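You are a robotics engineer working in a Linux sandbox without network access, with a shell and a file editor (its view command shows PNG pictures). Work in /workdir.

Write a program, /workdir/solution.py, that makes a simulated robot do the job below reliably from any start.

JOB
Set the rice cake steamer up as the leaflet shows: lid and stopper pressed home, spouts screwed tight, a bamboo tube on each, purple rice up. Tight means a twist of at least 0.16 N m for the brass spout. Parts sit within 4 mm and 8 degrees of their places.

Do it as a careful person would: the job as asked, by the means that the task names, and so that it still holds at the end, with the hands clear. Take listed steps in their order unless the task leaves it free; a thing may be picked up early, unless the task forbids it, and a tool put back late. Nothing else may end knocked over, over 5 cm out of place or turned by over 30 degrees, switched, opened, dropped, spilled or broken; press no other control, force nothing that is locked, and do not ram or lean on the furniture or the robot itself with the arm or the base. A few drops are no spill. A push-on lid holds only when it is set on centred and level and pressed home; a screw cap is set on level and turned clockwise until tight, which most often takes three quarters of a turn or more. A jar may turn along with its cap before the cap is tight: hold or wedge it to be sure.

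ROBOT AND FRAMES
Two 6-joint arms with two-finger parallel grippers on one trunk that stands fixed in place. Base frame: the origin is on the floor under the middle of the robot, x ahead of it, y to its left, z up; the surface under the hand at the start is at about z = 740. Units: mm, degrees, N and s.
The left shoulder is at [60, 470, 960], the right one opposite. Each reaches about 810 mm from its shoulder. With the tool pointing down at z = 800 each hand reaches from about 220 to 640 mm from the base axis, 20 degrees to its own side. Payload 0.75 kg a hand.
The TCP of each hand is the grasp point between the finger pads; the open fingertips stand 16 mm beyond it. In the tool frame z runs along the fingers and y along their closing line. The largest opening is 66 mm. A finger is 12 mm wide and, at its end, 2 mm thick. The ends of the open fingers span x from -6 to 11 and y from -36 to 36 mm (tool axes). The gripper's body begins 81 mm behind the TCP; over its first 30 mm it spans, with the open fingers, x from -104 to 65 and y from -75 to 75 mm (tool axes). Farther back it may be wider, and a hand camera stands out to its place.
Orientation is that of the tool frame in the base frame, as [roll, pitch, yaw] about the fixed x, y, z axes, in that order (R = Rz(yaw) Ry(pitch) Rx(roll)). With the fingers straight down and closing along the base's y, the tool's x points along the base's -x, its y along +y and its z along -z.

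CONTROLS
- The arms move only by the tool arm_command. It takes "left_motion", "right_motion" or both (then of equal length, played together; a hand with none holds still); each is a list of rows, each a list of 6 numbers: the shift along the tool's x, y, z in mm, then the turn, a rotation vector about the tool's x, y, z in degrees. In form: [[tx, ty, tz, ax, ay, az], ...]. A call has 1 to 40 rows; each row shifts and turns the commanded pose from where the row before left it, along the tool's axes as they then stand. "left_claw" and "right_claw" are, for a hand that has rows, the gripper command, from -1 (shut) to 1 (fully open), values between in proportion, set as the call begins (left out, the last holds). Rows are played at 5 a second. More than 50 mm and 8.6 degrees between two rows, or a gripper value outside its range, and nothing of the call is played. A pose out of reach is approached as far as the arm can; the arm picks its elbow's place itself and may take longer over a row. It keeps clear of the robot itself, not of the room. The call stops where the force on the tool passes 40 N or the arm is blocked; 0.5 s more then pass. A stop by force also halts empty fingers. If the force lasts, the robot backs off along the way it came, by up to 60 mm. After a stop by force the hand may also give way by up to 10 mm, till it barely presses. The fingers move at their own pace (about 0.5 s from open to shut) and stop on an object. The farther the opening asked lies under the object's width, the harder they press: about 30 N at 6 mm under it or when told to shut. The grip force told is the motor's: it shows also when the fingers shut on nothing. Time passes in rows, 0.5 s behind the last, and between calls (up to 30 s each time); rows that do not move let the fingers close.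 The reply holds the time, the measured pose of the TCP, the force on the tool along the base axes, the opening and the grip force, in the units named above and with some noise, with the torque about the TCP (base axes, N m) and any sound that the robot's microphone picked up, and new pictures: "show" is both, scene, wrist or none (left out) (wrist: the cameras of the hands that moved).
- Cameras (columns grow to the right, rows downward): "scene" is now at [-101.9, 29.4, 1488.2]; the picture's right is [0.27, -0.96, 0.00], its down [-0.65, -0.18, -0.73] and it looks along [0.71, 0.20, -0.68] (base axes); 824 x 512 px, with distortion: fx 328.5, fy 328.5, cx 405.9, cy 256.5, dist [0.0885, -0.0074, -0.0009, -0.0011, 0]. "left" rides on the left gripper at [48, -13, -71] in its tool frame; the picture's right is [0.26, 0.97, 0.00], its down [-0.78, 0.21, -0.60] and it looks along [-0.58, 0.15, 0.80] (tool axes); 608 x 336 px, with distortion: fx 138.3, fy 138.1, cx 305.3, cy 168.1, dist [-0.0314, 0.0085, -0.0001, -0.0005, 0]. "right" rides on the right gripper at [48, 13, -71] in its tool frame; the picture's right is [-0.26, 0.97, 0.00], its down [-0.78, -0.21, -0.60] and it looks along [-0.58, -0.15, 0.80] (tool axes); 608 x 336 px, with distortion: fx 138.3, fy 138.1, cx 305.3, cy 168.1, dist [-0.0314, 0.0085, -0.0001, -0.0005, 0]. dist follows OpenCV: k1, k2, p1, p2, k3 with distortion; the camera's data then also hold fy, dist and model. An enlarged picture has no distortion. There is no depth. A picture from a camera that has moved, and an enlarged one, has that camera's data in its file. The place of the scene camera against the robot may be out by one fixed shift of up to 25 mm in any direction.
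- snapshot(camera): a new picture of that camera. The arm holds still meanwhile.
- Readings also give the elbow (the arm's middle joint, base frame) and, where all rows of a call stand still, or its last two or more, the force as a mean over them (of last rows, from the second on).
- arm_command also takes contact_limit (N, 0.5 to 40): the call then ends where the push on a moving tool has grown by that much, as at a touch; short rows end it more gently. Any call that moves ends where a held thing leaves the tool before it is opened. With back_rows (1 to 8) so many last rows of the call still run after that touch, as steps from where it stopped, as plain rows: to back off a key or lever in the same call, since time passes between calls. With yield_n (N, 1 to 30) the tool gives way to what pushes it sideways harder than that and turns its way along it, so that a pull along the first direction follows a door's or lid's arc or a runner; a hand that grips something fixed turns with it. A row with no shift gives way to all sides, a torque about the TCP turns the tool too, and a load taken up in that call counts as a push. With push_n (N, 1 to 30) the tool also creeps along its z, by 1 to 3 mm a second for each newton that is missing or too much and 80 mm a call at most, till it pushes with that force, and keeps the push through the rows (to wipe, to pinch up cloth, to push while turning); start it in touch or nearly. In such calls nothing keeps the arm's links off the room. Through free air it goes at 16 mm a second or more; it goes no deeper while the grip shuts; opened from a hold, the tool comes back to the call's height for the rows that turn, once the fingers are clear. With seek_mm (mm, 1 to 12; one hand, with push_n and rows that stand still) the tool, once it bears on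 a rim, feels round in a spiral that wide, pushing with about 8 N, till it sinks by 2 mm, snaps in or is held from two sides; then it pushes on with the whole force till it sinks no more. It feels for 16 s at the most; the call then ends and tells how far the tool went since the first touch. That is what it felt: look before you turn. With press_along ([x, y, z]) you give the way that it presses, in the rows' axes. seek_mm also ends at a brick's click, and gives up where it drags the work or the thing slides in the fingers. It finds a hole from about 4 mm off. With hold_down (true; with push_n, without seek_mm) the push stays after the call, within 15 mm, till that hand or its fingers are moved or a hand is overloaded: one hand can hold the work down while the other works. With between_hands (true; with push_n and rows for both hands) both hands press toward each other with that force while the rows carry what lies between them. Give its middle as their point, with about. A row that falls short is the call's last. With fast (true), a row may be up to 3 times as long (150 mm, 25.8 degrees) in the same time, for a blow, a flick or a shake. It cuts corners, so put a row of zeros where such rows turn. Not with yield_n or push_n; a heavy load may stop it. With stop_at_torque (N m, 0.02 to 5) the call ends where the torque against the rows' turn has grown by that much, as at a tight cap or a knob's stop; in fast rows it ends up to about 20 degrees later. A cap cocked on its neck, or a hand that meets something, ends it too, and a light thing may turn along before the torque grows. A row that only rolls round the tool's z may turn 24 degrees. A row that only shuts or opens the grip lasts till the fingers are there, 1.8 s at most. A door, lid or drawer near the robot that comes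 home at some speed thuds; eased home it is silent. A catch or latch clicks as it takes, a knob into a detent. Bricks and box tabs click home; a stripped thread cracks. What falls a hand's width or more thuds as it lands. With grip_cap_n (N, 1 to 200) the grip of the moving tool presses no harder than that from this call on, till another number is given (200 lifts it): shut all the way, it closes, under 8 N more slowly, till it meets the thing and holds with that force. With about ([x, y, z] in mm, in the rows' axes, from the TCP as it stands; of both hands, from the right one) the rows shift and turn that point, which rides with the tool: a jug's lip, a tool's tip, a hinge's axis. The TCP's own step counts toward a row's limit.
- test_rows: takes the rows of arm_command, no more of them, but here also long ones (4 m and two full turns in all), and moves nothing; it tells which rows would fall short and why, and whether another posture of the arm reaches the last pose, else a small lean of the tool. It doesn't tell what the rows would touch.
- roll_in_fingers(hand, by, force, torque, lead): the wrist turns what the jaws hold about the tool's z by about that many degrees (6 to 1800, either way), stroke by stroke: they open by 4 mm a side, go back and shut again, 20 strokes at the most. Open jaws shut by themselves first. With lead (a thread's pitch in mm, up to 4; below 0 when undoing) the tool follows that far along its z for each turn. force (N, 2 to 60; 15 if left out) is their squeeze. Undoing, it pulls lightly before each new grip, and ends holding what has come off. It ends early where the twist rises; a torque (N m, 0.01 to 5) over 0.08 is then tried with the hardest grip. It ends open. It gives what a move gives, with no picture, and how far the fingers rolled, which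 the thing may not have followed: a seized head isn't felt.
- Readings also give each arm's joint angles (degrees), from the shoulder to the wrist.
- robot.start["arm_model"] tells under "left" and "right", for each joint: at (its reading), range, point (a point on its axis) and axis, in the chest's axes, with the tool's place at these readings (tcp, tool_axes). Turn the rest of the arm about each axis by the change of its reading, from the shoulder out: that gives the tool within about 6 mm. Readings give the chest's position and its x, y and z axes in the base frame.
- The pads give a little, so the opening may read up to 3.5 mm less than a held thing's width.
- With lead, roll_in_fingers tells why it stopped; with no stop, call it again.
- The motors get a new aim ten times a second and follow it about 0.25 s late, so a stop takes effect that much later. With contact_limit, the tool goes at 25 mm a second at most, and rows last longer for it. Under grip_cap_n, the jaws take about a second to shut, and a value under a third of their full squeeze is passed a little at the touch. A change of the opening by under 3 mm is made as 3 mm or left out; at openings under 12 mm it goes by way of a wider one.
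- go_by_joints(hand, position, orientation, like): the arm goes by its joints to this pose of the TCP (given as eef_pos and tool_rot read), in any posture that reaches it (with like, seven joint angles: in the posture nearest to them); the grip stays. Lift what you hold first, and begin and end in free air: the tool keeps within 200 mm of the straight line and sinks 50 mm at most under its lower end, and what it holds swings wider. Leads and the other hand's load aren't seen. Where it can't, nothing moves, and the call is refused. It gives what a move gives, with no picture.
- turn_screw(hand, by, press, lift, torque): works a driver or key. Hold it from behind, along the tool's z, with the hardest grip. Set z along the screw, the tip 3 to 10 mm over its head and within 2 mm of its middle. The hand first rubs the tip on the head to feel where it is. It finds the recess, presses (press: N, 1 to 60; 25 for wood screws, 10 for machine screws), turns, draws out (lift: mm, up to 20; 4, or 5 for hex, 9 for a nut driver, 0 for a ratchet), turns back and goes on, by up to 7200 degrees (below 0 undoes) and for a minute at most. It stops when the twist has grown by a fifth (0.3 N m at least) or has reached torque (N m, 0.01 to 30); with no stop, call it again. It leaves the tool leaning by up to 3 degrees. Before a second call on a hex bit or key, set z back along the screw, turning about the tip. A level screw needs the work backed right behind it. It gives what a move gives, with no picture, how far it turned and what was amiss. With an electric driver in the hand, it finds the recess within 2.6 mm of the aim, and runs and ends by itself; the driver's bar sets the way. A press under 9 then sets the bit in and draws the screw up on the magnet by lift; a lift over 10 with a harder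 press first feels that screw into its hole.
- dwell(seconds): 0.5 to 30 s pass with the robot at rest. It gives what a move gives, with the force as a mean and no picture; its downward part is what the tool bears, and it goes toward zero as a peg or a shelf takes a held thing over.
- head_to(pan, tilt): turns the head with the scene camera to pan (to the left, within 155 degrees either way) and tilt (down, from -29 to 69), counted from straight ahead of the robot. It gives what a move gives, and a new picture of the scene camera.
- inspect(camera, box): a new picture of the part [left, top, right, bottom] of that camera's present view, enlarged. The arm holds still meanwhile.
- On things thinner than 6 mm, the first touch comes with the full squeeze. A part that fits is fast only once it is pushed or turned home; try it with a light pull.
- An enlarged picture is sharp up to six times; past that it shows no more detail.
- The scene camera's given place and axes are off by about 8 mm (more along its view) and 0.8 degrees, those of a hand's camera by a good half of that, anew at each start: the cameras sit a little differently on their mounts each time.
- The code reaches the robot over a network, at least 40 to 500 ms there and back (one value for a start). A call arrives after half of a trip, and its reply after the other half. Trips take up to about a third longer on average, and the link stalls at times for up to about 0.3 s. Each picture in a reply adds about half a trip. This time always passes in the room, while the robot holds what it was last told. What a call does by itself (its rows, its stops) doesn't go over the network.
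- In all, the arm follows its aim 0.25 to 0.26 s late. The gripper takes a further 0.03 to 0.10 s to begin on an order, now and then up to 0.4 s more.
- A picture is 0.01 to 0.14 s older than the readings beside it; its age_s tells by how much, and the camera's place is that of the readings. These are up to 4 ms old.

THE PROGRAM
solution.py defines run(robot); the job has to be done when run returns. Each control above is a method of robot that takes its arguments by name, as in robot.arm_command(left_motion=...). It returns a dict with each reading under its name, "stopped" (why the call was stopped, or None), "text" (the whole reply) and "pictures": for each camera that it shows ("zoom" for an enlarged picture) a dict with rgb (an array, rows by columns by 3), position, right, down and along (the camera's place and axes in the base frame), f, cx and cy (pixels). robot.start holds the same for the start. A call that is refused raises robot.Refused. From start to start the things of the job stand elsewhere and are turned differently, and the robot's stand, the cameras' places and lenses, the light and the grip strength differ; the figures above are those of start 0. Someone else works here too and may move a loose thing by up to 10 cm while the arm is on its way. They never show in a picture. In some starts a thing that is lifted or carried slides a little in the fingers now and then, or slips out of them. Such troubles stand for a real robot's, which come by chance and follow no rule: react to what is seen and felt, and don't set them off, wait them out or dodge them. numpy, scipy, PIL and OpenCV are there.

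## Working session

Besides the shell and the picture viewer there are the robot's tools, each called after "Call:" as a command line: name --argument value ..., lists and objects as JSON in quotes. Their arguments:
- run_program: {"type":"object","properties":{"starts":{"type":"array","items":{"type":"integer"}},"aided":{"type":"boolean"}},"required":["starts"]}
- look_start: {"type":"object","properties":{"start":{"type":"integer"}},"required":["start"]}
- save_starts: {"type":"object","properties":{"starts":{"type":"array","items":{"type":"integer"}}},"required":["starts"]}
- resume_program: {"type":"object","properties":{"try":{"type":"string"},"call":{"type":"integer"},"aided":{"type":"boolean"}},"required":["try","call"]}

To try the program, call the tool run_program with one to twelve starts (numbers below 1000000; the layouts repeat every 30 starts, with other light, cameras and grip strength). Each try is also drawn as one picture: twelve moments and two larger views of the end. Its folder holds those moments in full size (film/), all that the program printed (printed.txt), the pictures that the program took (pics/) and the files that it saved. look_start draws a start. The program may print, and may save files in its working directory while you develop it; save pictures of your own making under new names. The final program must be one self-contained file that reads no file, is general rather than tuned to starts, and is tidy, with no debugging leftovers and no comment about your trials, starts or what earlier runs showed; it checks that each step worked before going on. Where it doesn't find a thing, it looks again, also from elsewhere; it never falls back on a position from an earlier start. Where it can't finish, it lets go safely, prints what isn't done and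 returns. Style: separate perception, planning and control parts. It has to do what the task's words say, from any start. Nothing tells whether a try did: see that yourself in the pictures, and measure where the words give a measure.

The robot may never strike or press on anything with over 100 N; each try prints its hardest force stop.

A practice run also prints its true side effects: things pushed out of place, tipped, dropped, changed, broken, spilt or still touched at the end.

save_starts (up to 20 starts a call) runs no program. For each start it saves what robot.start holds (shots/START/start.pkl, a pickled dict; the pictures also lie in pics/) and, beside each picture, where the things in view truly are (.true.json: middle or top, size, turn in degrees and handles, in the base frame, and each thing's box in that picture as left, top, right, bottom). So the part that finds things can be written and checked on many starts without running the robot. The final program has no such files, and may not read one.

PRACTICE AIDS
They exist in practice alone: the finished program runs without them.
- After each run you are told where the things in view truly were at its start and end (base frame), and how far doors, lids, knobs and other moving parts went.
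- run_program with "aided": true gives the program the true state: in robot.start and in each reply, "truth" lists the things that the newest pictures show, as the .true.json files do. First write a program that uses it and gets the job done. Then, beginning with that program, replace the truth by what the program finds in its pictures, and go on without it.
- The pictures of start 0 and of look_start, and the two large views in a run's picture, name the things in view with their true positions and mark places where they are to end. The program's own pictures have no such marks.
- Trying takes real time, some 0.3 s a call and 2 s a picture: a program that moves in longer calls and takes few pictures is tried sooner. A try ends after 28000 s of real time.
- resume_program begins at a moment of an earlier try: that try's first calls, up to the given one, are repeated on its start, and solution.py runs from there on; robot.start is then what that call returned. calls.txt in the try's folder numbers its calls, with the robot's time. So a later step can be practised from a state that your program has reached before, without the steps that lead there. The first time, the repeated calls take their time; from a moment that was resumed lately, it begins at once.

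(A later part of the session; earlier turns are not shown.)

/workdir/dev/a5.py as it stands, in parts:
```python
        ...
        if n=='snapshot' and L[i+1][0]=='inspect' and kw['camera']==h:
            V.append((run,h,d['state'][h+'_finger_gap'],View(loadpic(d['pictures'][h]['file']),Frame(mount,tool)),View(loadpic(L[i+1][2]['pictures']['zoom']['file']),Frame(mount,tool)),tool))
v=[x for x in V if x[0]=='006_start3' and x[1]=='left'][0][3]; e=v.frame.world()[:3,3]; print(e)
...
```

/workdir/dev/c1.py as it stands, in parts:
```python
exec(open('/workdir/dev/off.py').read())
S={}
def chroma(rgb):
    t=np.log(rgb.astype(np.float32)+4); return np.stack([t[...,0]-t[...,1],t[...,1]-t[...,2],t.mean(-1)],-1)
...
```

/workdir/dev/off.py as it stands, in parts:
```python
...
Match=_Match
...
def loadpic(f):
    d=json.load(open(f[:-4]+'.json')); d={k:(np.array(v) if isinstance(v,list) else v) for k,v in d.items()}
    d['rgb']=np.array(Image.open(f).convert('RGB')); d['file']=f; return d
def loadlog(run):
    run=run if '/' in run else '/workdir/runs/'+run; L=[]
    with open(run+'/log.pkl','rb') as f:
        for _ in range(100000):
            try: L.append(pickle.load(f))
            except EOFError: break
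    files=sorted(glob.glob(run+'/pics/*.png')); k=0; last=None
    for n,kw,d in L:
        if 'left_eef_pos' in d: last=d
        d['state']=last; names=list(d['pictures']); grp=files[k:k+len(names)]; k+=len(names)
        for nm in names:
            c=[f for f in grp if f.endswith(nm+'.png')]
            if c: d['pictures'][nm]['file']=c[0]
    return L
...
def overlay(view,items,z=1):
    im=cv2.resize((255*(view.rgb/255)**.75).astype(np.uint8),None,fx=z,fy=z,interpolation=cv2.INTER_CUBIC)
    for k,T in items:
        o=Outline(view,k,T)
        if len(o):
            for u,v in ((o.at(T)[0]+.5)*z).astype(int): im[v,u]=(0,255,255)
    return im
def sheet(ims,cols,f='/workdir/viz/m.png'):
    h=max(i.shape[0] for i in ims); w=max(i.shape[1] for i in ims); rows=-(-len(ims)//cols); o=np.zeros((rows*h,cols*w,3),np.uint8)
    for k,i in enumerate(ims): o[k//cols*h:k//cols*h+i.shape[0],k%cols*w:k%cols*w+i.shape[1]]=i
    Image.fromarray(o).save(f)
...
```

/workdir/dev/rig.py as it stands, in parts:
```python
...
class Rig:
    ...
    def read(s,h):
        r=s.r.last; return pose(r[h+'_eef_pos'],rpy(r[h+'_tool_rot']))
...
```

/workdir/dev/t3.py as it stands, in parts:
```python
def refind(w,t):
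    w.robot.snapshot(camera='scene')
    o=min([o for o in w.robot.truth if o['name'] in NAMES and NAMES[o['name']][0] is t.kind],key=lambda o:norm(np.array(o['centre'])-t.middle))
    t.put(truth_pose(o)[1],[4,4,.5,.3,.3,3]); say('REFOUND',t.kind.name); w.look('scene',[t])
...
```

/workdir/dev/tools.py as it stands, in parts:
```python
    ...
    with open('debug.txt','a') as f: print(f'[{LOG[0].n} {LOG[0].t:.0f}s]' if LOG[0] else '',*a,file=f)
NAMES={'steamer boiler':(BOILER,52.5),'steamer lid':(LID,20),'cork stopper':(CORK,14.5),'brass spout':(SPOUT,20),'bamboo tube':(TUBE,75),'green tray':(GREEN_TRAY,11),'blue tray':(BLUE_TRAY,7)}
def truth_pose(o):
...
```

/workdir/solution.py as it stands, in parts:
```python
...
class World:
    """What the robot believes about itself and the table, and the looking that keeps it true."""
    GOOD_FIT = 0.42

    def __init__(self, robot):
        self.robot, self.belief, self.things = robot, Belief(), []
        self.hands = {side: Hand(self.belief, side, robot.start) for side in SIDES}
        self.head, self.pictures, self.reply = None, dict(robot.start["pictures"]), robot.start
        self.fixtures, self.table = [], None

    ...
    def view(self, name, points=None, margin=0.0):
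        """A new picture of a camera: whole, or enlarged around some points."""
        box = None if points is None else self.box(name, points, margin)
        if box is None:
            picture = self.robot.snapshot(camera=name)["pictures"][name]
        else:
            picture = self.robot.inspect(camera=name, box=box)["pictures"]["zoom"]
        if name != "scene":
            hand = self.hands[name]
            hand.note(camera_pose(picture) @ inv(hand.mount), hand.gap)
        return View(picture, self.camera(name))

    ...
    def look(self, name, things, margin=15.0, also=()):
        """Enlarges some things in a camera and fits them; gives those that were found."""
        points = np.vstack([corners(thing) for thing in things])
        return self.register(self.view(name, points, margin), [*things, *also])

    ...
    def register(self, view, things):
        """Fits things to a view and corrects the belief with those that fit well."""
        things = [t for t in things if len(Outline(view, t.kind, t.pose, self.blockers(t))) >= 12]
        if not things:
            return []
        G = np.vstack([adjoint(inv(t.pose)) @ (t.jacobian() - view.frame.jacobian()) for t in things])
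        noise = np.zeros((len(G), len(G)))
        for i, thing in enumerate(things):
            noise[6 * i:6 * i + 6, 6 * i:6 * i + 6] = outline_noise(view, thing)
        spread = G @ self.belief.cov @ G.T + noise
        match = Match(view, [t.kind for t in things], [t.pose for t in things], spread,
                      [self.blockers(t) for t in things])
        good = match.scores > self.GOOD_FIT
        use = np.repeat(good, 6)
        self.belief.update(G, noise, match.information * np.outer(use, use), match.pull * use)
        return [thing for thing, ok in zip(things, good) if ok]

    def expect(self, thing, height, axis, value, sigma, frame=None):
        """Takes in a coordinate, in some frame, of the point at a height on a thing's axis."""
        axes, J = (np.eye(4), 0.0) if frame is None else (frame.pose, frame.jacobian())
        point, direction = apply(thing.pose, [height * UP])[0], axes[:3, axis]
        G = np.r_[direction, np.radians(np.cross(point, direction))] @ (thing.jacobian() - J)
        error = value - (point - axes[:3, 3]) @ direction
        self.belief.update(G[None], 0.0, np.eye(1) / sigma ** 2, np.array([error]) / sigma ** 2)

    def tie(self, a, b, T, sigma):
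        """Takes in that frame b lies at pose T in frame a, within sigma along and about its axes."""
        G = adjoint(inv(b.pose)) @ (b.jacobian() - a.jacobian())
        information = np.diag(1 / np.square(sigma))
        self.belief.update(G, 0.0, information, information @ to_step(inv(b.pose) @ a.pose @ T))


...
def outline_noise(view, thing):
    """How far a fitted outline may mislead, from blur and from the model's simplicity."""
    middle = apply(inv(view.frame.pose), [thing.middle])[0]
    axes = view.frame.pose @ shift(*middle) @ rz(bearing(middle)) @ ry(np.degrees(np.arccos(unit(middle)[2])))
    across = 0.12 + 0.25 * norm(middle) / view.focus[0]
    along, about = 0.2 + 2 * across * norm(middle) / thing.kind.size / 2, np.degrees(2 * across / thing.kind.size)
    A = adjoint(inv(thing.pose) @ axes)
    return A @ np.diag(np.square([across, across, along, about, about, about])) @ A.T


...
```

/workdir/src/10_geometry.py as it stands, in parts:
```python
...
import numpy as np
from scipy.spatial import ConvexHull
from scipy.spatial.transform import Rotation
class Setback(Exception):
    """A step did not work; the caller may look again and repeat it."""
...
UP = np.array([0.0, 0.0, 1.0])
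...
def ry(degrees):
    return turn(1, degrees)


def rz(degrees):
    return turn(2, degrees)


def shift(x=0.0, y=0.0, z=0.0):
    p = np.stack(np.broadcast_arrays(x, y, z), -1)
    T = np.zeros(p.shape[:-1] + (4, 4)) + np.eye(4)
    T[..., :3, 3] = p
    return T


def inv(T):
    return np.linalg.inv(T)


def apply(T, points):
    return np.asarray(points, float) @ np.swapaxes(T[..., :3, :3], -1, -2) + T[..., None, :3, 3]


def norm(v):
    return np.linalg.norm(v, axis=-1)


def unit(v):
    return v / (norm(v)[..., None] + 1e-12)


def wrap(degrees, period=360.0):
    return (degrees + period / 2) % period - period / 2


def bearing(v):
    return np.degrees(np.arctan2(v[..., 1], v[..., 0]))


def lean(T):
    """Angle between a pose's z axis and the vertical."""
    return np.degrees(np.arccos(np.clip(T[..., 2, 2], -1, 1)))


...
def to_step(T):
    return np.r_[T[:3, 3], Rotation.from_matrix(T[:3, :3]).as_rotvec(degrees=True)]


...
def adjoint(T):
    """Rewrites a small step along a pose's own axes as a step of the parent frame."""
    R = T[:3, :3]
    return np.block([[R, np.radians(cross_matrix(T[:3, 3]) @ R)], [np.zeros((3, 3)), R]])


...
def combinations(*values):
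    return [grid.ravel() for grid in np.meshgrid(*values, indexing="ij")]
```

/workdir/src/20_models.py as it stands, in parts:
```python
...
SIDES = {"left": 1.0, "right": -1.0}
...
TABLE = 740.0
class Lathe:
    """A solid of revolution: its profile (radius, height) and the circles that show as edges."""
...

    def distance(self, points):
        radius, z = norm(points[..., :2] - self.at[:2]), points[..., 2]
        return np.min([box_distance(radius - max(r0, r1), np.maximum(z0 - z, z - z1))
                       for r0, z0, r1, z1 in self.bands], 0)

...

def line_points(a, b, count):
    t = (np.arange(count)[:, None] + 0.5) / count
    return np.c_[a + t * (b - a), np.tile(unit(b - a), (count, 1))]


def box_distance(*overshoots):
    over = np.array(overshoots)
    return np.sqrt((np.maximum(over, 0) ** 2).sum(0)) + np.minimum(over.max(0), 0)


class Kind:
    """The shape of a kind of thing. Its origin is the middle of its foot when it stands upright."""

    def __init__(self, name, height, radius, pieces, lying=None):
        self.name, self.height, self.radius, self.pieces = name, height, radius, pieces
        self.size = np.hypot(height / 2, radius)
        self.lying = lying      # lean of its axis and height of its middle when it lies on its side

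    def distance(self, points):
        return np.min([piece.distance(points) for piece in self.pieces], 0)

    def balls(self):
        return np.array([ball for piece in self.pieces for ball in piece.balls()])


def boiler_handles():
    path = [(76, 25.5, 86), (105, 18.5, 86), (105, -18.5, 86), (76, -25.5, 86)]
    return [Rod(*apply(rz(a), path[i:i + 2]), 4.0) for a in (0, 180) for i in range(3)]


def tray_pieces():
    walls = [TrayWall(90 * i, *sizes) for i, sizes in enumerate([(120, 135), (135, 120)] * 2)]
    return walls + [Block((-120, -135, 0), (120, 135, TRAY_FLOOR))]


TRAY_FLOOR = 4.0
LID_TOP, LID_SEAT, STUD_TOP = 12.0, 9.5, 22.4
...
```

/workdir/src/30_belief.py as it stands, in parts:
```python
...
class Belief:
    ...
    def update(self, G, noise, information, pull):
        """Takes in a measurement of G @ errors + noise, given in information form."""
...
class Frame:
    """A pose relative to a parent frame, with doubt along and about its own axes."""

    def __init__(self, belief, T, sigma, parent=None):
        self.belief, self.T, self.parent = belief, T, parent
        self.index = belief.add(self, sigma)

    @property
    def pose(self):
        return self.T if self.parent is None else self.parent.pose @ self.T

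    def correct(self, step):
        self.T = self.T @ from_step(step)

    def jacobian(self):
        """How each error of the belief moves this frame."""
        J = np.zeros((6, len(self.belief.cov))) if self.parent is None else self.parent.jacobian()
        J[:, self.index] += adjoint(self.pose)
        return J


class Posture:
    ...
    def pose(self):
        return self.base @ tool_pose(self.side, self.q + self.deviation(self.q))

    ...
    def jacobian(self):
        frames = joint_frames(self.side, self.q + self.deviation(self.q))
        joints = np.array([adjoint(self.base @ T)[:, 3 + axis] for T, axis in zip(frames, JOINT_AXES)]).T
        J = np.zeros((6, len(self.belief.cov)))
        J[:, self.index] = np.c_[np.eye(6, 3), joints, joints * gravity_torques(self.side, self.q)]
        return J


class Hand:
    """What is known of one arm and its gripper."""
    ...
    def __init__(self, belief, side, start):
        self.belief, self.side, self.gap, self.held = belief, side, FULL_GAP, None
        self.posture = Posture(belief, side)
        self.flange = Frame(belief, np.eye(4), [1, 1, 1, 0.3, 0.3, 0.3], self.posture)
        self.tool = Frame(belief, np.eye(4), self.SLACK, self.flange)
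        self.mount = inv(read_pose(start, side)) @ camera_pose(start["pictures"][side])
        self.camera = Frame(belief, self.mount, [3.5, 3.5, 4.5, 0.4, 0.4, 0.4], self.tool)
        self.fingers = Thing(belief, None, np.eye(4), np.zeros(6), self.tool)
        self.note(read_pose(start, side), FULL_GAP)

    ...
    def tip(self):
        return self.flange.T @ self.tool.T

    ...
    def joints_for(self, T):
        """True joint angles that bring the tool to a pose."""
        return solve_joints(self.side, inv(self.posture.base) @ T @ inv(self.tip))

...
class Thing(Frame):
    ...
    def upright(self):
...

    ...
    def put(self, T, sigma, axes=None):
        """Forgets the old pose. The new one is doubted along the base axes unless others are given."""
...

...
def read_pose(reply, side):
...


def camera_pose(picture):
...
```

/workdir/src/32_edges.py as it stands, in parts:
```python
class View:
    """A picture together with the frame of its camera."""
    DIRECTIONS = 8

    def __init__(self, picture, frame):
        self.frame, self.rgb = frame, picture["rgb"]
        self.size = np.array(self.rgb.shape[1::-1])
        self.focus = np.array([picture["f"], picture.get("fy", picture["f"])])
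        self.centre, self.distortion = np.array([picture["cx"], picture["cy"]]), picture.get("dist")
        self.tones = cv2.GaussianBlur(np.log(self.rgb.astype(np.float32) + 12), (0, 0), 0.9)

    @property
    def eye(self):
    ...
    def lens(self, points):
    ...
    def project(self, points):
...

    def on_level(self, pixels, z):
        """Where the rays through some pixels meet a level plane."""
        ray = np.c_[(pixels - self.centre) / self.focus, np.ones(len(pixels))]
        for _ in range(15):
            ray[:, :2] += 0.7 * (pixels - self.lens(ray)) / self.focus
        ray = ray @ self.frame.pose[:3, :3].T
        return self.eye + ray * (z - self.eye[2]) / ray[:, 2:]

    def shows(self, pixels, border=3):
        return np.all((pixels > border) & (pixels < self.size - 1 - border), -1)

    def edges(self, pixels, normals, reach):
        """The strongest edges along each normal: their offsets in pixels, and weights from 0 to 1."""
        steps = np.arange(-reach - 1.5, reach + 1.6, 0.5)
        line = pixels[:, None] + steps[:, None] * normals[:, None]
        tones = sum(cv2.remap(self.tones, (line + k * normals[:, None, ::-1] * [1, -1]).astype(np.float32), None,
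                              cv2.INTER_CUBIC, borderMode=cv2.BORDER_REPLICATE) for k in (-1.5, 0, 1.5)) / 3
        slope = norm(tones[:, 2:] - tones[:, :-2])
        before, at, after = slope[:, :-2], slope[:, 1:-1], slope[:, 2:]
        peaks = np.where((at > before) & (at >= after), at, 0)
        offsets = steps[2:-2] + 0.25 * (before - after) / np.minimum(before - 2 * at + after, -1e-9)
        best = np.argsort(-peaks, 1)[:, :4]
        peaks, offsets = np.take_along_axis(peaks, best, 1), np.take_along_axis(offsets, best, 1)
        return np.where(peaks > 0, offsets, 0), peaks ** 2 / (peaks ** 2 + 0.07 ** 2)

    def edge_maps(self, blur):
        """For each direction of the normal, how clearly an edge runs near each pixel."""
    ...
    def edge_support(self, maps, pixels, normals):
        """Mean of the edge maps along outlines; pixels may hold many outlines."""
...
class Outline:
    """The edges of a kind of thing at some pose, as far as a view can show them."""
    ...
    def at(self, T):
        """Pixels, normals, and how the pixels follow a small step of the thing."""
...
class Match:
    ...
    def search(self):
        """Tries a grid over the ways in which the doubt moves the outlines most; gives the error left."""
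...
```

```bash
cd /workdir; python3 - <<'EOF'
s=open('src/20_models.py').read()
a=s.index('def line_points(')
s=s[:a]+'''class Board:
    """A board that leans back along x on a stand; the middle of its lower edge is the origin."""

    def __init__(self, width, length, tilt, depth):
        self.frame, self.half_width, self.length, self.depth = ry(tilt), width / 2, length, depth

    def outline(self, eye, step):
        w, h = self.half_width, self.length
        ends = apply(self.frame, [[0, -w, 0], [0, w, 0], [0, w, h], [0, -w, h], [0, -w, 0]])
        return np.vstack([line_points(a, b, 25) for a, b in zip(ends, ends[1:])])

    def hides(self, points, eye, grow):
        return apply(inv(self.frame), points)[:, 0] > 5 + np.maximum(np.abs(points[:, 1]) - self.half_width, 0) * 9

    def distance(self, points):
        local = apply(inv(self.frame), points)
        return box_distance(np.maximum(-local[..., 0], points[..., 0] - self.depth),
                            np.abs(local[..., 1]) - self.half_width, local[..., 2] - self.length)


'''+s[a:]
a=s.index('class Kind:'); b=s.index('    def distance(self, points):\n        return np.min([piece')
s=s[:a]+'''class Kind:
    """A kind of thing. Its origin is the middle of its foot when it stands upright.

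    paints names its colours, and probes are points that show one of them from any side;
    turns are the headings that look different, lying is the lean of its axis and the
    height of its middle when it lies on its side, and pitch is the step of a search."""

    def __init__(self, name, height, radius, pieces, paints=(), probes=(), turns=(0,), lying=None, pitch=3.0):
        self.name, self.height, self.radius, self.pieces = name, height, radius, pieces
        self.paints, self.probes, self.turns, self.lying, self.pitch = paints, probes, turns, lying, pitch
        self.size = np.hypot(height / 2, radius)

    def resting(self, headings, tilt, level):
        """Poses with the middle at a level over the origin."""
        return shift(z=level) @ rz(headings) @ ry(tilt) @ shift(z=-self.height / 2)

    def rests(self):
        """The ways in which it may rest on a level floor."""
        if self.lying is None:
            return rz(self.turns)
        return np.vstack([rz(self.turns), self.resting([0], 180, self.height / 2),
                          self.resting(np.arange(0, 360, 15), *self.lying)])

'''+s[b:]
a=s.index('TRAY_FLOOR = 4.0')
s=s[:a]+'''def on_axis(*heights):
    return np.outer(heights, UP)


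TRAY_FLOOR = 4.0
TRAY_PROBES = np.array(combinations([-105, -50, 50, 105], [-120, -60, 60, 120], [TRAY_FLOOR])).T
LID_TOP, LID_SEAT, STUD_TOP = 12.0, 96.0, 22.4
STUDS = [55.2 * rz(90 + a)[:2, 0] for a in (0, 120, 240)]
PEGS = [(x, 60) for x in (-70, 0, 70)]
NUT_TOP, CORK_PLUG = 12.0, 12.0

BOILER = Kind("boiler", 105, 78, [
    Lathe([(75, 0), (78.3, 3), (78.3, 105.5)], [(78.3, 105.5), (75.8, 105.5), (76.4, 0), (79.2, 30), (79.2, 63.5)]),
    *boiler_handles()], turns=np.arange(0, 180, 6), pitch=6)
LID = Kind("lid", 40, 81, [
    Lathe([(73, 0), (73, 9.5), (81, 9.5), (81, 12), (13.7, 12), (13.7, 40)],
          [(81, 12), (81, 9.5), (13.7, 12), (13.7, 40), (9, 39.5)]),
    *[Lathe([(6.6, 12), (6.6, 20.5), (5, 22.4)], [(3.8, 22.4), (6.6, 12)], at) for at in STUDS]],
    turns=np.arange(0, 120, 4), pitch=6)
CORK = Kind("stopper", 29, 14, [
    Lathe([(8, 0), (9.2, 12), (13.6, 12), (14, 14), (14, 25), (11, 29)], [(11, 29), (14, 25), (13.6, 12), (8, 0)])],
    ["cork"], on_axis(10, 14, 18, 22, 26), lying=(90, 14))
SPOUT = Kind("spout", 40, 15, [
    Lathe([(15, 0), (15, 12), (10.6, 12), (10.6, 31.5), (7.6, 40)],
          [(15, 0), (15, 12), (10.6, 12), (7.6, 40), (5.6, 40)])],
    ["brass", "gleam"], on_axis(2, 8, 14, 20, 26, 32), lying=(102, 13))
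TUBE = Kind("tube", 150, 18.3, [
    Lathe([(16.5, 0), (16.5, 42), (18.3, 43), (18.3, 116.5), (16.5, 117.5), (16.5, 150)],
          [(16.5, 0), (18.3, 42), (16.5, 117.5), (16.5, 150), (12, 150)])],
    ["sleeve", "bamboo", "rice"], on_axis(*range(3, 150, 16)), lying=(90, 18.3), pitch=4)
BLUE_TRAY = Kind("blue tray", 14, 180, tray_pieces(), ["blue"], TRAY_PROBES, np.arange(-180, 0, 5), pitch=8)
GREEN_TRAY = Kind("green tray", 22, 180, tray_pieces() + [Lathe([(10.5, 4), (10.5, 22)], at=at) for at in PEGS],
                  ["green"], TRAY_PROBES, np.arange(-180, 0, 5), pitch=8)
LEAFLET = Kind("leaflet", 260, 290, [Board(420, 300, 30, 195)], turns=np.arange(-21, 22, 3), pitch=9)

# Colours as the logarithms of red over green and green over blue, and their spreads.
PAINTS = {"cork": (0.62, 0.26, 0.13, 0.11), "sleeve": (0.78, 0.0, 0.2, 0.12), "bamboo": (0.14, 0.52, 0.1, 0.16),
          "rice": (0.39, -0.53, 0.2, 0.2), "brass": (0.18, 1.6, 0.17, 0.45), "gleam": (0.25, 1.0, 0.15, 0.2),
          "blue": (-0.28, -0.4, 0.13, 0.15), "green": (-0.39, 0.3, 0.14, 0.15)}
'''
open('src/20_models.py','w').write(s)

s=open('src/30_belief.py').read()
s=s.replace('''        self.flange = Frame(belief, np.eye(4), [1, 1, 1, 0.3, 0.3, 0.3], self.posture)
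        self.tool = Frame(belief, np.eye(4), self.SLACK, self.flange)
        self.mount = inv(read_pose(start, side)) @ camera_pose(start["pictures"][side])
        self.camera = Frame(belief, self.mount, [3.5, 3.5, 4.5, 0.4, 0.4, 0.4], self.tool)
''','''        self.tool = Frame(belief, np.eye(4), self.SLACK, self.posture)
        mount = inv(read_pose(start, side)) @ camera_pose(start["pictures"][side])
        mount[:3, 3] = [48, -12.7 * SIDES[side], -70.8]
        self.camera = Frame(belief, mount, [3.5, 3.5, 4.5, 0.4, 0.4, 0.4], self.tool)
''')
s=s.replace('''    @property
    def tip(self):
        return self.flange.T @ self.tool.T

''','').replace('self.tip','self.tool.T')
open('src/30_belief.py','w').write(s)

s=open('src/32_edges.py').read()
s=s.replace('''    def edges(self, pixels, normals, reach):''','''    def at(self, image, points):
        """Values of an image where some points show; zero outside the picture."""
        seen = apply(inv(self.frame.pose), points)
        pixels = self.lens(seen)
        index = np.clip(np.round(pixels), 0, self.size - 1).astype(int)
        return image[index[..., 1], index[..., 0]] * (self.shows(pixels, 0) & (seen[..., 2] > 10))

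    def paint(self, names):
        """How well each pixel has one of some colours, from 0 to 1."""
        if self.chroma is None:
            tones = np.log(cv2.GaussianBlur(self.rgb, (0, 0), 1.0).astype(np.float32) + 4)
            self.chroma = tones[..., :2] - tones[..., 1:]
            greys = self.chroma[(norm(self.chroma - self.WHITE) < 0.2) & (tones[..., 1] > 4)]
            self.chroma -= np.median(np.vstack([greys, self.WHITE]), 0)
        misses = [((self.chroma - paint[:2]) / paint[2:]) ** 2 for paint in np.float32([PAINTS[n] for n in names])]
        return np.exp(-0.5 * np.min([miss[..., 0] + miss[..., 1] for miss in misses], 0))

    def edges(self, pixels, normals, reach):''')
s=s.replace('''    DIRECTIONS = 8
''','''    DIRECTIONS, WHITE = 8, np.float32([0.07, 0.13])
''').replace('''        self.frame, self.rgb = frame, picture["rgb"]
''','''        self.frame, self.rgb, self.chroma = frame, picture["rgb"], None
''')
a=s.index('    def on_level('); b=s.index('    def shows(')
s=s[:a]+s[b:]
open('src/32_edges.py','w').write(s)
EOF
cat > src/34_finding.py <<'EOF'


def floor_grid(pitch, low=(150, -620), high=(800, 620)):
    return np.array(combinations(*[np.arange(a, b, pitch) for a, b in zip(low, high)])).T


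def propose(view, kind, spots, rests, count=6):
    """Likely poses of a kind of thing in a view, the best first. Each of the ways of
    resting is tried at each of the spots, by colour and then by the edges of its outline."""
    spots = spots[view.at(np.ones(view.size[::-1]), spots + kind.height / 3 * UP) > 0]
    if len(spots) == 0:
        return []
    per_mm = view.focus[0] / np.median(norm(spots - view.eye))
    colours = colour_scores(view, kind, spots, rests, per_mm) if kind.paints else np.ones((len(rests), len(spots)))
    maps, found = view.edge_maps(max(0.5 * kind.pitch * per_mm, 1.0)), []
    cells = np.floor(spots[:, :2] / (40 + kind.radius)) @ [1000, 1]
    for rest, colour in zip(rests, colours):
        for cell in np.unique(cells[colour > 0.3]):
            chosen = np.flatnonzero((cells == cell) & (colour > 0.3))
            chosen = chosen[colour[chosen] > 0.7 * colour[chosen].max()]
            anchor = shift(*spots[chosen].mean(0)) @ rest
            outline = Outline(view, kind, anchor, spacing=max(4, kind.size * per_mm / 8))
            if len(outline) >= 12:
                points = apply(rest, outline.points) + spots[chosen, None]
                support = view.edge_support(maps, view.project(points), outline.at(anchor)[1])
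                scores = support * outline.share ** 0.5 * (0.5 + colour[chosen])
                found.append((scores.max(), shift(*spots[chosen[scores.argmax()]]) @ rest))
    poses, marks = [], on_axis(0, kind.height) + [0.3 * kind.radius * (len(kind.turns) > 1), 0, 0]
    for _, T in sorted(found, key=lambda entry: -entry[0]):
        if len(poses) < count and all(norm(apply(T, marks) - apply(other, marks)).max() > 12 for other in poses):
            poses.append(T)
    return poses


def colour_scores(view, kind, spots, rests, per_mm):
    """For each rest and spot, the share of the thing that would have its proper colour."""
    paint, reach = view.paint(kind.paints), 1 + int(kind.radius * per_mm)
    nearby = cv2.dilate(cv2.blur(view.paint(kind.paints[:1]), (5, 5)), np.ones((reach, reach)))
    scores, likely = np.zeros((len(rests), len(spots))), {}
    for rest, score in zip(rests, scores):
        level = round(apply(rest, on_axis(kind.height / 2))[0, 2])
        if level not in likely:
            likely[level] = view.at(nearby, spots + level * UP) > 0.4
        score[likely[level]] = view.at(paint, apply(rest, kind.probes) + spots[likely[level], None]).mean(1)
    return scores


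def colour_fits(view, kind, T, blockers):
    """Whether a thing at that pose shows its proper colours, as far as it shows at all."""
    if not kind.paints:
        return True
    points = apply(T, kind.probes)
    points = points[view.shows(view.project(points))]
    for blocker in blockers:
        points = points[~blocker.hides(points, view.eye)]
    return len(points) < 2 or view.at(view.paint(kind.paints), points).mean() > 0.25
EOF
cat > src/36_world.py <<'EOF'


class World:
    """What the robot believes about itself and the table, and the looking that keeps it true."""
    GOOD_FIT, SURE_FIT = 0.42, 0.55

    def __init__(self, robot):
        self.robot, self.belief, self.things, self.lost = robot, Belief(), [], []
        self.hands = {side: Hand(self.belief, side, robot.start) for side in SIDES}
        self.head, self.pictures, self.reply = None, dict(robot.start["pictures"]), robot.start

    def note(self, reply):
        self.reply = reply
        for side, hand in self.hands.items():
            hand.note(read_pose(reply, side), reply[side + "_finger_gap"])
        return reply

    def all(self, *kinds):
        return [thing for thing in self.things if thing.kind in kinds]

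    def one(self, kind):
        if not self.all(kind):
            raise Setback(f"the {kind.name} is not to be seen")
        return self.all(kind)[0]

    def add(self, kind, T, sigma):
        """A thing that is newly found, or found again."""
        thing = next((t for t in self.lost if t.kind is kind), None)
        if thing is None:
            thing = Thing(self.belief, kind, T, np.zeros(6))
        else:
            self.lost.remove(thing)
        thing.put(T, sigma)
        self.things.append(thing)
        return thing

    def lose(self, thing):
        """The thing is not where it was believed to be."""
        self.things.remove(thing)
        self.lost.append(thing)

    def floor(self, spots):
        """The points of the table, a tray or the shut lid that lie at some places."""
        points = np.c_[spots, np.full(len(spots), TABLE)]
        for tray in self.all(BLUE_TRAY, GREEN_TRAY):
            inside = np.all(np.abs(apply(inv(tray.pose), points)[:, :2]) < [117, 132], 1)
            points[inside, 2] = TABLE + TRAY_FLOOR
        for lid in self.all(LID):
            if lean(lid.pose) < 5:
                points[norm(spots - lid.middle[:2]) < LID.radius, 2] = lid.pose[2, 3] + LID_TOP
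        return points

    def aim_head(self):
        reply = self.note(self.robot.head_to(pan=0, tilt=50))
        self.pictures["scene"] = reply["pictures"]["scene"]
        self.head = Frame(self.belief, camera_pose(self.pictures["scene"]), [13, 13, 16, 0.7, 0.7, 0.7])

    def camera(self, name):
        return self.head if name == "scene" else self.hands[name].camera

    def view(self, name, points=None, margin=0.0):
        """A new picture of a camera: whole, or enlarged around some points."""
        box = None if points is None else self.box(name, points, margin)
        if box is None:
            return View(self.robot.snapshot(camera=name)["pictures"][name], self.camera(name))
        return View(self.robot.inspect(camera=name, box=box)["pictures"]["zoom"], self.camera(name))

    def box(self, name, points, margin):
        whole = View(self.pictures[name], self.camera(name))
        pixels = whole.project(points)
        pad = margin * whole.focus[0] / norm(points - whole.eye).min()
        low, high = np.maximum(pixels.min(0) - pad, 0), np.minimum(pixels.max(0) + pad, whole.size)
        share = max(*((high - low) / whole.size), 1 / 6 if name == "scene" else 1 / 4)
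        if share > 0.75 or np.any(high <= low):
            return None
        corner = np.clip((low + high - share * whole.size) / 2, 0, (1 - share) * whole.size)
        return [float(v) for v in np.round([*corner, *(corner + share * whole.size - 0.1)], 1)]

    def look(self, name, things, margin=15.0, also=()):
        """Enlarges some things in a camera and fits them; gives those that were found."""
        points = np.vstack([corners(thing.kind, thing.pose) for thing in things])
        return self.register(self.view(name, points, margin), [*things, *also])

    def blockers(self, thing=None):
        others = [other for other in self.things if other is not thing and other.kind not in (BLUE_TRAY, GREEN_TRAY)]
        return others + [hand for hand in self.hands.values() if thing is not hand.fingers]

    def shown(self, view, thing):
        """The share of a thing's outline that a view should show."""
        outline = Outline(view, thing.kind, thing.pose, self.blockers(thing))
        return outline.share if len(outline) >= 12 else 0.0

    def relation(self, view, things):
        """How the belief's errors move some things in a view, and the noise of fitting them there."""
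        G = np.vstack([adjoint(inv(t.pose)) @ (t.jacobian() - view.frame.jacobian()) for t in things])
        return G, block_diag(*[outline_noise(view, t.kind, t.pose) for t in things])

    def register(self, view, things):
        """Fits things to a view and corrects the belief with those that fit well."""
        things = [thing for thing in things if self.shown(view, thing)]
        if not things:
            return []
        G, noise = self.relation(view, things)
        match = Match(view, [t.kind for t in things], [t.pose for t in things], G @ self.belief.cov @ G.T + noise,
                      [self.blockers(t) for t in things])
        good = [score > self.GOOD_FIT and colour_fits(view, t.kind, match.pose(i), self.blockers(t))
                for i, (t, score) in enumerate(zip(things, match.scores))]
        use = np.repeat(good, 6)
        self.belief.update(G, noise, match.information * np.outer(use, use), match.pull * use)
        return [thing for thing, ok in zip(things, good) if ok]

    def find(self, view, kind, spots, rests, wanted=1):
        """Searches a view for things that are not known yet, and adds those that fit surely."""
        found, poses = [], propose(view, kind, spots, rests, 4 + 4 * wanted)
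        for _ in range(wanted):
            trials = [self.trial(view, kind, T) for T in poses if self.vacant(kind, T)]
            trials = [m for m in trials if m.scores[0] > min(self.SURE_FIT, kind.usual_fit - 0.1)
                      and self.vacant(kind, m.pose(0)) and colour_fits(view, kind, m.pose(0), self.blockers())]
            best = max(trials, key=evidence, default=None)
            if best is None or evidence(best) < 0.08:
                break
            thing = self.add(kind, best.poses[0], rest_doubt(kind, best.poses[0], 50))
            self.belief.update(*self.relation(view, [thing]), best.information, best.pull)
            found.append(thing)
        return found

    def trial(self, view, kind, T):
        middle = apply(T, on_axis(kind.height / 2))[0]
        A = adjoint(inv(T) @ shift(*middle))
        farther = A[:, :3] @ (middle - view.eye) * 0.02
        spread = A @ np.diag(np.square(rest_doubt(kind, T, 0.7 * kind.pitch))) @ A.T + np.outer(farther, farther)
        return Match(view, [kind], [T], spread + outline_noise(view, kind, T), [self.blockers()])

    def vacant(self, kind, T):
        """Whether a thing could be at a pose without passing through the known ones."""
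        core = apply(T, on_axis(*np.linspace(0.3, 0.9, 5) * kind.height))
        return all(thing.distance(core).min() > 0.4 * min(kind.radius, 15) for thing in self.all(TUBE, SPOUT, CORK))

    def expect(self, thing, height, axis, value, sigma, frame=None):
        """Takes in a coordinate, in some frame, of the point at a height on a thing's axis."""
        axes, J = (np.eye(4), 0.0) if frame is None else (frame.pose, frame.jacobian())
        point, direction = apply(thing.pose, [height * UP])[0], axes[:3, axis]
        G = np.r_[direction, np.radians(np.cross(point, direction))] @ (thing.jacobian() - J)
        error = value - (point - axes[:3, 3]) @ direction
        self.belief.update(G[None], 0.0, np.eye(1) / sigma ** 2, np.array([error]) / sigma ** 2)

    def tie(self, a, b, T, sigma):
        """Takes in that frame b lies at pose T in frame a, within sigma along and about its axes."""
        G = adjoint(inv(b.pose)) @ (b.jacobian() - a.jacobian())
        information = np.diag(1 / np.square(sigma))
        self.belief.update(G, 0.0, information, information @ to_step(inv(b.pose) @ a.pose @ T))


def evidence(match):
    return (match.scores[0] - 0.3) * match.outlines[0].share


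def rest_doubt(kind, T, sideways):
    """Doubt, along and about the base axes, of a thing that rests on a floor."""
    if kind.lying is None and lean(T) < 3:
        return [sideways, sideways, 0.5, 0.3, 0.3, 3]
    return [sideways, sideways, 1, 1.5, 1.5, 3] if abs(T[2, 2]) > 0.99 else [sideways, sideways, 2, 4, 4, 7]


def corners(kind, T):
    r = kind.radius * 0.9
    return apply(T, np.array(combinations([-r, r], [-r, r], [0, kind.height])).T)


def outline_noise(view, kind, T):
    """How far a fitted outline may mislead, from blur and from the model's simplicity."""
    middle = apply(inv(view.frame.pose) @ T, on_axis(kind.height / 2))[0]
    axes = view.frame.pose @ shift(*middle) @ rz(bearing(middle)) @ ry(np.degrees(np.arccos(unit(middle)[2])))
    across = 0.12 + 0.25 * norm(middle) / view.focus[0]
    along, about = 0.2 + 2 * across * norm(middle) / kind.size / 2, np.degrees(2 * across / kind.size)
    A = adjoint(inv(T) @ axes)
    return A @ np.diag(np.square([across, across, along, about, about, about])) @ A.T
EOF
sed -i 's/^from scipy.spatial import ConvexHull/from scipy.linalg import block_diag\nfrom scipy.spatial import ConvexHull/' src/10_geometry.py
sed -i 's/min(self.SURE_FIT, kind.usual_fit - 0.1)/(self.SURE_FIT if kind.lying else self.GOOD_FIT)/' src/36_world.py
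cat > dev/d1.py <<'EOF'
exec(open('/workdir/dev/off.py').read())
import time
def mk(L):
    w=World.__new__(World); w.belief=Belief(); w.things=[]; w.lost=[]; w.hands={}
    pics=[loadpic(p['file']) for n,kw,d in L if n in('inspect','snapshot') for p in d['pictures'].values()]
    w.head=Frame(w.belief,camera_pose(pics[-1]),[13,13,16,.7,.7,.7]); return w,[View(p,w.head) for p in pics]
_trial=World.trial
V='-v' in sys.argv
def trial(s,view,kind,T):
    m=_trial(s,view,kind,T)
    if V: print('    trial',kind.name,T[:3,3],round(lean(T)),round(bearing(T[:3,2] if lean(T)>5 else T[:3,0])),'score %.2f share %.2f ev %.2f'%(m.scores[0],m.outlines[0].share,evidence(m)),colour_fits(view,kind,m.pose(0),s.blockers()))
    return m
World.trial=trial
ims=[]
for st in [a for a in sys.argv[1:] if a[0]!='-']:
    L=loadlog(f'013_start{st}'); truth=L[-1][2]['truth']; w,views=mk(L); whole=views[-1]; t0=time.process_time(); tt=[]
    for kind in (BLUE_TRAY,GREEN_TRAY,BOILER,LID):
        spots=w.floor(floor_grid(kind.pitch)) if kind is LID else np.c_[floor_grid(kind.pitch),np.full(len(floor_grid(kind.pitch)),TABLE)]
        if kind.paints: f=w.find(whole,kind,spots,kind.rests())
        else:
            T=propose(whole,kind,spots,kind.rests()[:1],1)[0]; v=views[0 if kind is LID else 1]
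            g=floor_grid(3,T[:2,3]-12,T[:2,3]+13); f=w.find(v,kind,np.c_[g,np.full(len(g),T[2,3])],kind.rests())
        tt.append(time.process_time()-t0)
    b=w.one(BOILER).middle; g=floor_grid(9,[b[0]+80,-250],[900,250]); w.find(whole,LEAFLET,np.c_[g,np.full(len(g),TABLE)],LEAFLET.rests()); tt.append(time.process_time()-t0)
    for v in views[:3]: w.register(v,w.all(BLUE_TRAY,GREEN_TRAY,BOILER,LID))
    tt.append(time.process_time()-t0)
    for kind,n in ((TUBE,3),(SPOUT,3),(CORK,1)):
        for v in [views[i] for i in ((0,1,2) if kind is CORK else (2,1,0))]:
            if len(w.all(kind))<n: w.find(v,kind,w.floor(floor_grid(kind.pitch)),kind.rests(),n-len(w.all(kind)))
        tt.append(time.process_time()-t0)
    off=w.one(BOILER).middle-[o for o in truth if o['name']=='steamer boiler'][0]['centre']
    out=[]
    for o in truth:
        if o['name'] not in NAMES: continue
        c=w.all(NAMES[o['name']][0]); t=min(c,key=lambda t:norm(t.middle-off-o['centre'])) if c else None
        if t is None or norm(t.middle-off-o['centre'])>15: out.append(f"MISSING {o['name']} {o['centre']}"); continue
        per={BOILER:180,LID:120,BLUE_TRAY:180,GREEN_TRAY:360}.get(t.kind)
        out.append(f"{t.kind.name[:3]} {norm(t.middle-off-o['centre']):.0f}"+(f"/{wrap(bearing(t.pose[:3,0])-o['yaw'],per):.0f}" if per else '')+(' TILT' if abs(lean(t.pose)-o['tilt'])>8 else ''))
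    print(st,'off',off.round(),len(w.things),' '.join(out),np.round(np.diff([0]+tt),1))
    ims.append(cv2.resize(overlay(views[2],[(t.kind,t.pose) for t in w.things]),None,fx=.66,fy=.66,interpolation=cv2.INTER_AREA)); ims.append(overlay(whole,[(t.kind,t.pose) for t in w.things])[20:358,140:684])
sheet(ims,4 if len(ims)>4 else 2)
EOF
timeout 900 python3 dev/d1.py -v 31
```

```text
    trial blue tray [478. 356. 740.] 0 -85 score 0.93 share 1.00 ev 0.63 True
    trial blue tray [494. 356. 740.] 0 -175 score 0.56 share 1.00 ev 0.26 True
    trial blue tray [494. 348. 740.] 0 -170 score 0.46 share 1.00 ev 0.16 True
    trial blue tray [430. 356. 740.] 0 -90 score 0.59 share 1.00 ev 0.29 True
    trial blue tray [486. 356. 740.] 0 -75 score 0.77 share 1.00 ev 0.47 True
    trial blue tray [494. 348. 740.] 0 -5 score 0.48 share 1.00 ev 0.18 True
    trial blue tray [478. 372. 740.] 0 -100 score 0.48 share 1.00 ev 0.18 True
    trial blue tray [414. 340. 740.] 0 -5 score 0.43 share 1.00 ev 0.13 True
    trial green tray [ 510. -228.  740.] 0 -90 score 0.74 share 1.00 ev 0.44 True
    trial green tray [ 502. -220.  740.] 0 -95 score 0.63 share 1.00 ev 0.33 True
    trial green tray [ 438. -220.  740.] 0 -90 score 0.61 share 1.00 ev 0.31 True
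    trial green tray [ 486. -228.  740.] 0 -180 score 0.52 share 1.00 ev 0.22 True
    trial green tray [ 430. -220.  740.] 0 -95 score 0.45 share 1.00 ev 0.15 True
    trial green tray [ 422. -228.  740.] 0 -180 score 0.51 share 1.00 ev 0.21 True
    trial green tray [ 494. -228.  740.] 0 -170 score 0.31 share 1.00 ev 0.01 True
    trial green tray [ 430. -236.  740.] 0 -80 score 0.40 share 1.00 ev 0.10 True
    trial boiler [549.  55. 740.] 0 150 score 0.58 share 0.96 ev 0.26 True
    trial boiler [549.  55. 740.] 0 6 score 0.57 share 0.93 ev 0.25 True
    trial boiler [549.  55. 740.] 0 42 score 0.54 share 0.97 ev 0.23 True
    trial boiler [549.  55. 740.] 0 120 score 0.51 share 0.97 ev 0.20 True
    trial boiler [549.  55. 740.] 0 72 score 0.50 share 0.97 ev 0.19 True
    trial lid [435. 349. 744.] 0 32 score 0.74 share 1.00 ev 0.44 True
    trial lid [435. 349. 744.] 0 104 score 0.58 share 1.00 ev 0.28 True
    trial lid [435. 349. 744.] 0 0 score 0.58 share 1.00 ev 0.28 True
    trial lid [435. 349. 744.] 0 72 score 0.58 share 1.00 ev 0.28 True
    trial lid [450. 364. 744.] 0 56 score 0.14 share 1.00 ev -0.16 True
    trial lid [429. 364. 744.] 0 116 score 0.58 share 1.00 ev 0.28 True
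    trial lid [429. 364. 744.] 0 84 score 0.58 share 1.00 ev 0.28 True
    trial leaflet [743.76 128.   740.  ] 0 3 score 0.91 share 0.95 ev 0.58 True
    trial leaflet [734.76 128.   740.  ] 0 9 score 0.91 share 0.96 ev 0.59 True
    trial leaflet [752.76 -16.   740.  ] 0 3 score 0.43 share 0.96 ev 0.13 True
    trial leaflet [716.76 155.   740.  ] 0 -9 score 0.45 share 0.93 ev 0.14 True
    trial leaflet [752.76  92.   740.  ] 0 18 score 0.35 share 1.00 ev 0.05 True
    trial leaflet [761.76 -70.   740.  ] 0 9 score 0.39 share 0.96 ev 0.08 True
    trial leaflet [734.76  83.   740.  ] 0 21 score 0.40 share 0.98 ev 0.10 True
    trial leaflet [617.76 137.   740.  ] 0 3 score 0.52 share 0.89 ev 0.19 True
    trial tube [ 526. -220.  744.] 0 0 score 0.81 share 1.00 ev 0.51 True
    trial tube [ 342. -324.  740.] 0 0 score 0.80 share 1.00 ev 0.50 True
    trial tube [ 558. -148.  744.] 0 0 score 0.82 share 0.89 ev 0.46 True
    trial tube [ 558. -148.  894.] 180 0 score 0.75 share 0.92 ev 0.42 True
    trial tube [ 530. -220.  894.] 180 0 score 0.73 share 1.00 ev 0.43 True
    trial tube [ 342. -324.  890.] 180 0 score 0.73 share 1.00 ev 0.43 True
    trial tube [ 537.56 -140.59  762.3 ] 90 -15 score 0.51 share 1.00 ev 0.21 True
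    trial tube [ 598. -156.  894.] 180 0 score 0.50 share 0.68 ev 0.13 True
    trial tube [ 598. -156.  744.] 0 0 score 0.50 share 0.63 ev 0.12 True
    trial tube [ 525.56 -224.59  762.3 ] 90 -15 score 0.52 share 1.00 ev 0.22 True
    trial tube [ 577.56 -148.59  758.3 ] 90 -15 score 0.40 share 0.89 ev 0.09 True
    trial tube [ 682.44 -179.41  762.3 ] 90 165 score 0.44 share 1.00 ev 0.14 True
    trial tube [ 509.56 -216.59  762.3 ] 90 -15 score 0.52 share 1.00 ev 0.22 True
    trial tube [ 722.44 -187.41  758.3 ] 90 165 score 0.36 share 0.90 ev 0.06 True
    trial tube [ 522. -140.  894.] 180 0 score 0.40 share 1.00 ev 0.10 True
    trial tube [ 477.56 -208.59  762.3 ] 90 -15 score 0.35 share 1.00 ev 0.05 True
    trial tube [ 342. -324.  740.] 0 0 score 0.80 share 1.00 ev 0.50 True
    trial tube [ 558. -148.  744.] 0 0 score 0.81 share 0.89 ev 0.46 True
    trial tube [ 558. -148.  894.] 180 0 score 0.75 share 0.92 ev 0.42 True
    trial tube [ 342. -324.  890.] 180 0 score 0.73 share 1.00 ev 0.43 True
    trial tube [ 537.56 -140.59  762.3 ] 90 -15 score 0.51 share 1.00 ev 0.21 True
    trial tube [ 598. -156.  894.] 180 0 score 0.50 share 0.68 ev 0.13 True
    trial tube [ 598. -156.  744.] 0 0 score 0.50 share 0.63 ev 0.13 True
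    trial tube [ 525.56 -224.59  762.3 ] 90 -15 score 0.00 share 0.00 ev -0.00 True
    trial tube [ 577.56 -148.59  758.3 ] 90 -15 score 0.38 share 0.88 ev 0.07 True
    trial tube [ 682.44 -179.41  762.3 ] 90 165 score 0.44 share 1.00 ev 0.14 True
    trial tube [ 509.56 -216.59  762.3 ] 90 -15 score 0.63 share 0.28 ev 0.09 True
    trial tube [ 722.44 -187.41  758.3 ] 90 165 score 0.36 share 0.90 ev 0.05 True
    trial tube [ 522. -140.  894.] 180 0 score 0.40 share 1.00 ev 0.10 True
    trial tube [ 558. -148.  744.] 0 0 score 0.82 share 0.89 ev 0.46 True
    trial tube [ 558. -148.  894.] 180 0 score 0.75 share 0.92 ev 0.41 True
    trial tube [ 537.56 -140.59  762.3 ] 90 -15 score 0.51 share 1.00 ev 0.21 True
    trial tube [ 598. -156.  894.] 180 0 score 0.50 share 0.68 ev 0.13 True
    trial tube [ 598. -156.  744.] 0 0 score 0.48 share 0.63 ev 0.12 True
    trial tube [ 525.56 -224.59  762.3 ] 90 -15 score 0.00 share 0.00 ev -0.00 True
    trial tube [ 577.56 -148.59  758.3 ] 90 -15 score 0.40 share 0.88 ev 0.09 True
    trial tube [ 682.44 -179.41  762.3 ] 90 165 score 0.44 share 1.00 ev 0.14 True
    trial tube [ 509.56 -216.59  762.3 ] 90 -15 score 0.63 share 0.28 ev 0.09 True
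    trial tube [ 722.44 -187.41  758.3 ] 90 165 score 0.36 share 0.90 ev 0.06 True
    trial tube [ 522. -140.  894.] 180 0 score 0.40 share 1.00 ev 0.10 True
    trial spout [ 416.1  -143.94  761.16] 102 -15 score 0.73 share 1.00 ev 0.43 True
    trial spout [ 429. -149.  744.] 0 0 score 0.79 share 1.00 ev 0.49 True
    trial spout [ 467.06 -208.1   761.16] 102 -105 score 0.85 share 1.00 ev 0.55 True
    trial spout [ 514.83 -312.83  761.16] 102 135 score 0.85 share 1.00 ev 0.55 True
    trial spout [ 495. -299.  784.] 180 0 score 0.52 share 1.00 ev 0.22 True
    trial spout [ 416.1  -148.06  761.16] 102 15 score 0.46 share 1.00 ev 0.16 True
    trial spout [ 490.17 -294.17  761.16] 102 -45 score 0.55 share 1.00 ev 0.25 True
    trial spout [ 485.1  -290.94  761.16] 102 -15 score 0.50 share 1.00 ev 0.20 True
    trial spout [ 453.94 -208.1   761.16] 102 -75 score 0.60 share 1.00 ev 0.30 True
    trial spout [ 447.9  -143.94  761.16] 102 -165 score 0.45 share 1.00 ev 0.15 True
    trial spout [ 495. -293.  744.] 0 0 score 0.43 share 1.00 ev 0.13 True
    trial spout [ 459.   -243.56  761.16] 102 90 score 0.45 share 1.00 ev 0.15 True
    trial spout [ 448.06 -233.78  761.16] 102 30 score 0.50 share 1.00 ev 0.20 True
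    trial spout [ 442.83 -159.83  761.16] 102 135 score 0.43 share 1.00 ev 0.13 True
    trial spout [ 414. -143.  784.] 180 0 score 0.65 share 1.00 ev 0.35 True
    trial spout [ 449.1  -212.94  761.16] 102 -15 score 0.48 share 1.00 ev 0.18 True
    trial spout [ 416.1  -143.94  761.16] 102 -15 score 0.74 share 1.00 ev 0.44 True
    trial spout [ 429. -149.  744.] 0 0 score 0.79 share 1.00 ev 0.49 True
    trial spout [ 514.83 -312.83  761.16] 102 135 score 0.84 share 1.00 ev 0.54 True
    trial spout [ 495. -299.  784.] 180 0 score 0.53 share 1.00 ev 0.23 True
    trial spout [ 416.1  -148.06  761.16] 102 15 score 0.47 share 1.00 ev 0.17 True
    trial spout [ 490.17 -294.17  761.16] 102 -45 score 0.55 share 1.00 ev 0.25 True
    trial spout [ 485.1  -290.94  761.16] 102 -15 score 0.51 share 1.00 ev 0.21 True
    trial spout [ 447.9  -143.94  761.16] 102 -165 score 0.45 share 1.00 ev 0.15 True
    trial spout [ 495. -293.  744.] 0 0 score 0.43 share 1.00 ev 0.13 True
    trial spout [ 442.83 -159.83  761.16] 102 135 score 0.43 share 1.00 ev 0.13 True
    trial spout [ 414. -143.  784.] 180 0 score 0.65 share 1.00 ev 0.35 True
    trial spout [ 416.1  -143.94  761.16] 102 -15 score 0.74 share 1.00 ev 0.44 True
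    trial spout [ 429. -149.  744.] 0 0 score 0.79 share 1.00 ev 0.49 True
    trial spout [ 416.1  -148.06  761.16] 102 15 score 0.46 share 1.00 ev 0.16 True
    trial spout [ 447.9  -143.94  761.16] 102 -165 score 0.45 share 1.00 ev 0.15 True
    trial spout [ 442.83 -159.83  761.16] 102 135 score 0.43 share 1.00 ev 0.13 True
    trial spout [ 414. -143.  784.] 180 0 score 0.64 share 1.00 ev 0.34 True
    trial stopper [552. 358. 744.] 0 0 score 0.74 share 1.00 ev 0.44 True
    trial stopper [542.44 350.75 758.  ] 90 30 score 0.65 share 1.00 ev 0.35 True
    trial stopper [570.56 368.25 758.  ] 90 -150 score 0.57 share 1.00 ev 0.27 True
    trial stopper [552. 358. 773.] 180 0 score 0.43 share 1.00 ev 0.13 True
    trial stopper [551.25 340.99 758.  ] 90 75 score 0.49 share 1.00 ev 0.19 True
    trial stopper [561.75 378.01 758.  ] 90 -105 score 0.46 share 1.00 ev 0.16 True
    trial stopper [540.99 364.75 758.  ] 90 -15 score 0.47 share 1.00 ev 0.17 True
    trial stopper [578.01 357.25 758.  ] 90 165 score 0.46 share 1.00 ev 0.16 True
31 off [  3. -10.   1.] 12 boi 0/-4 tub 4 tub 5 tub 7 lid 6/0 sto 6 spo 3 spo 5 spo 6 blu 8/0 gre 9/0 [ 3.   3.5  3.5  5.5  4.8  0.4 19.6 14.1  3.6]
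```

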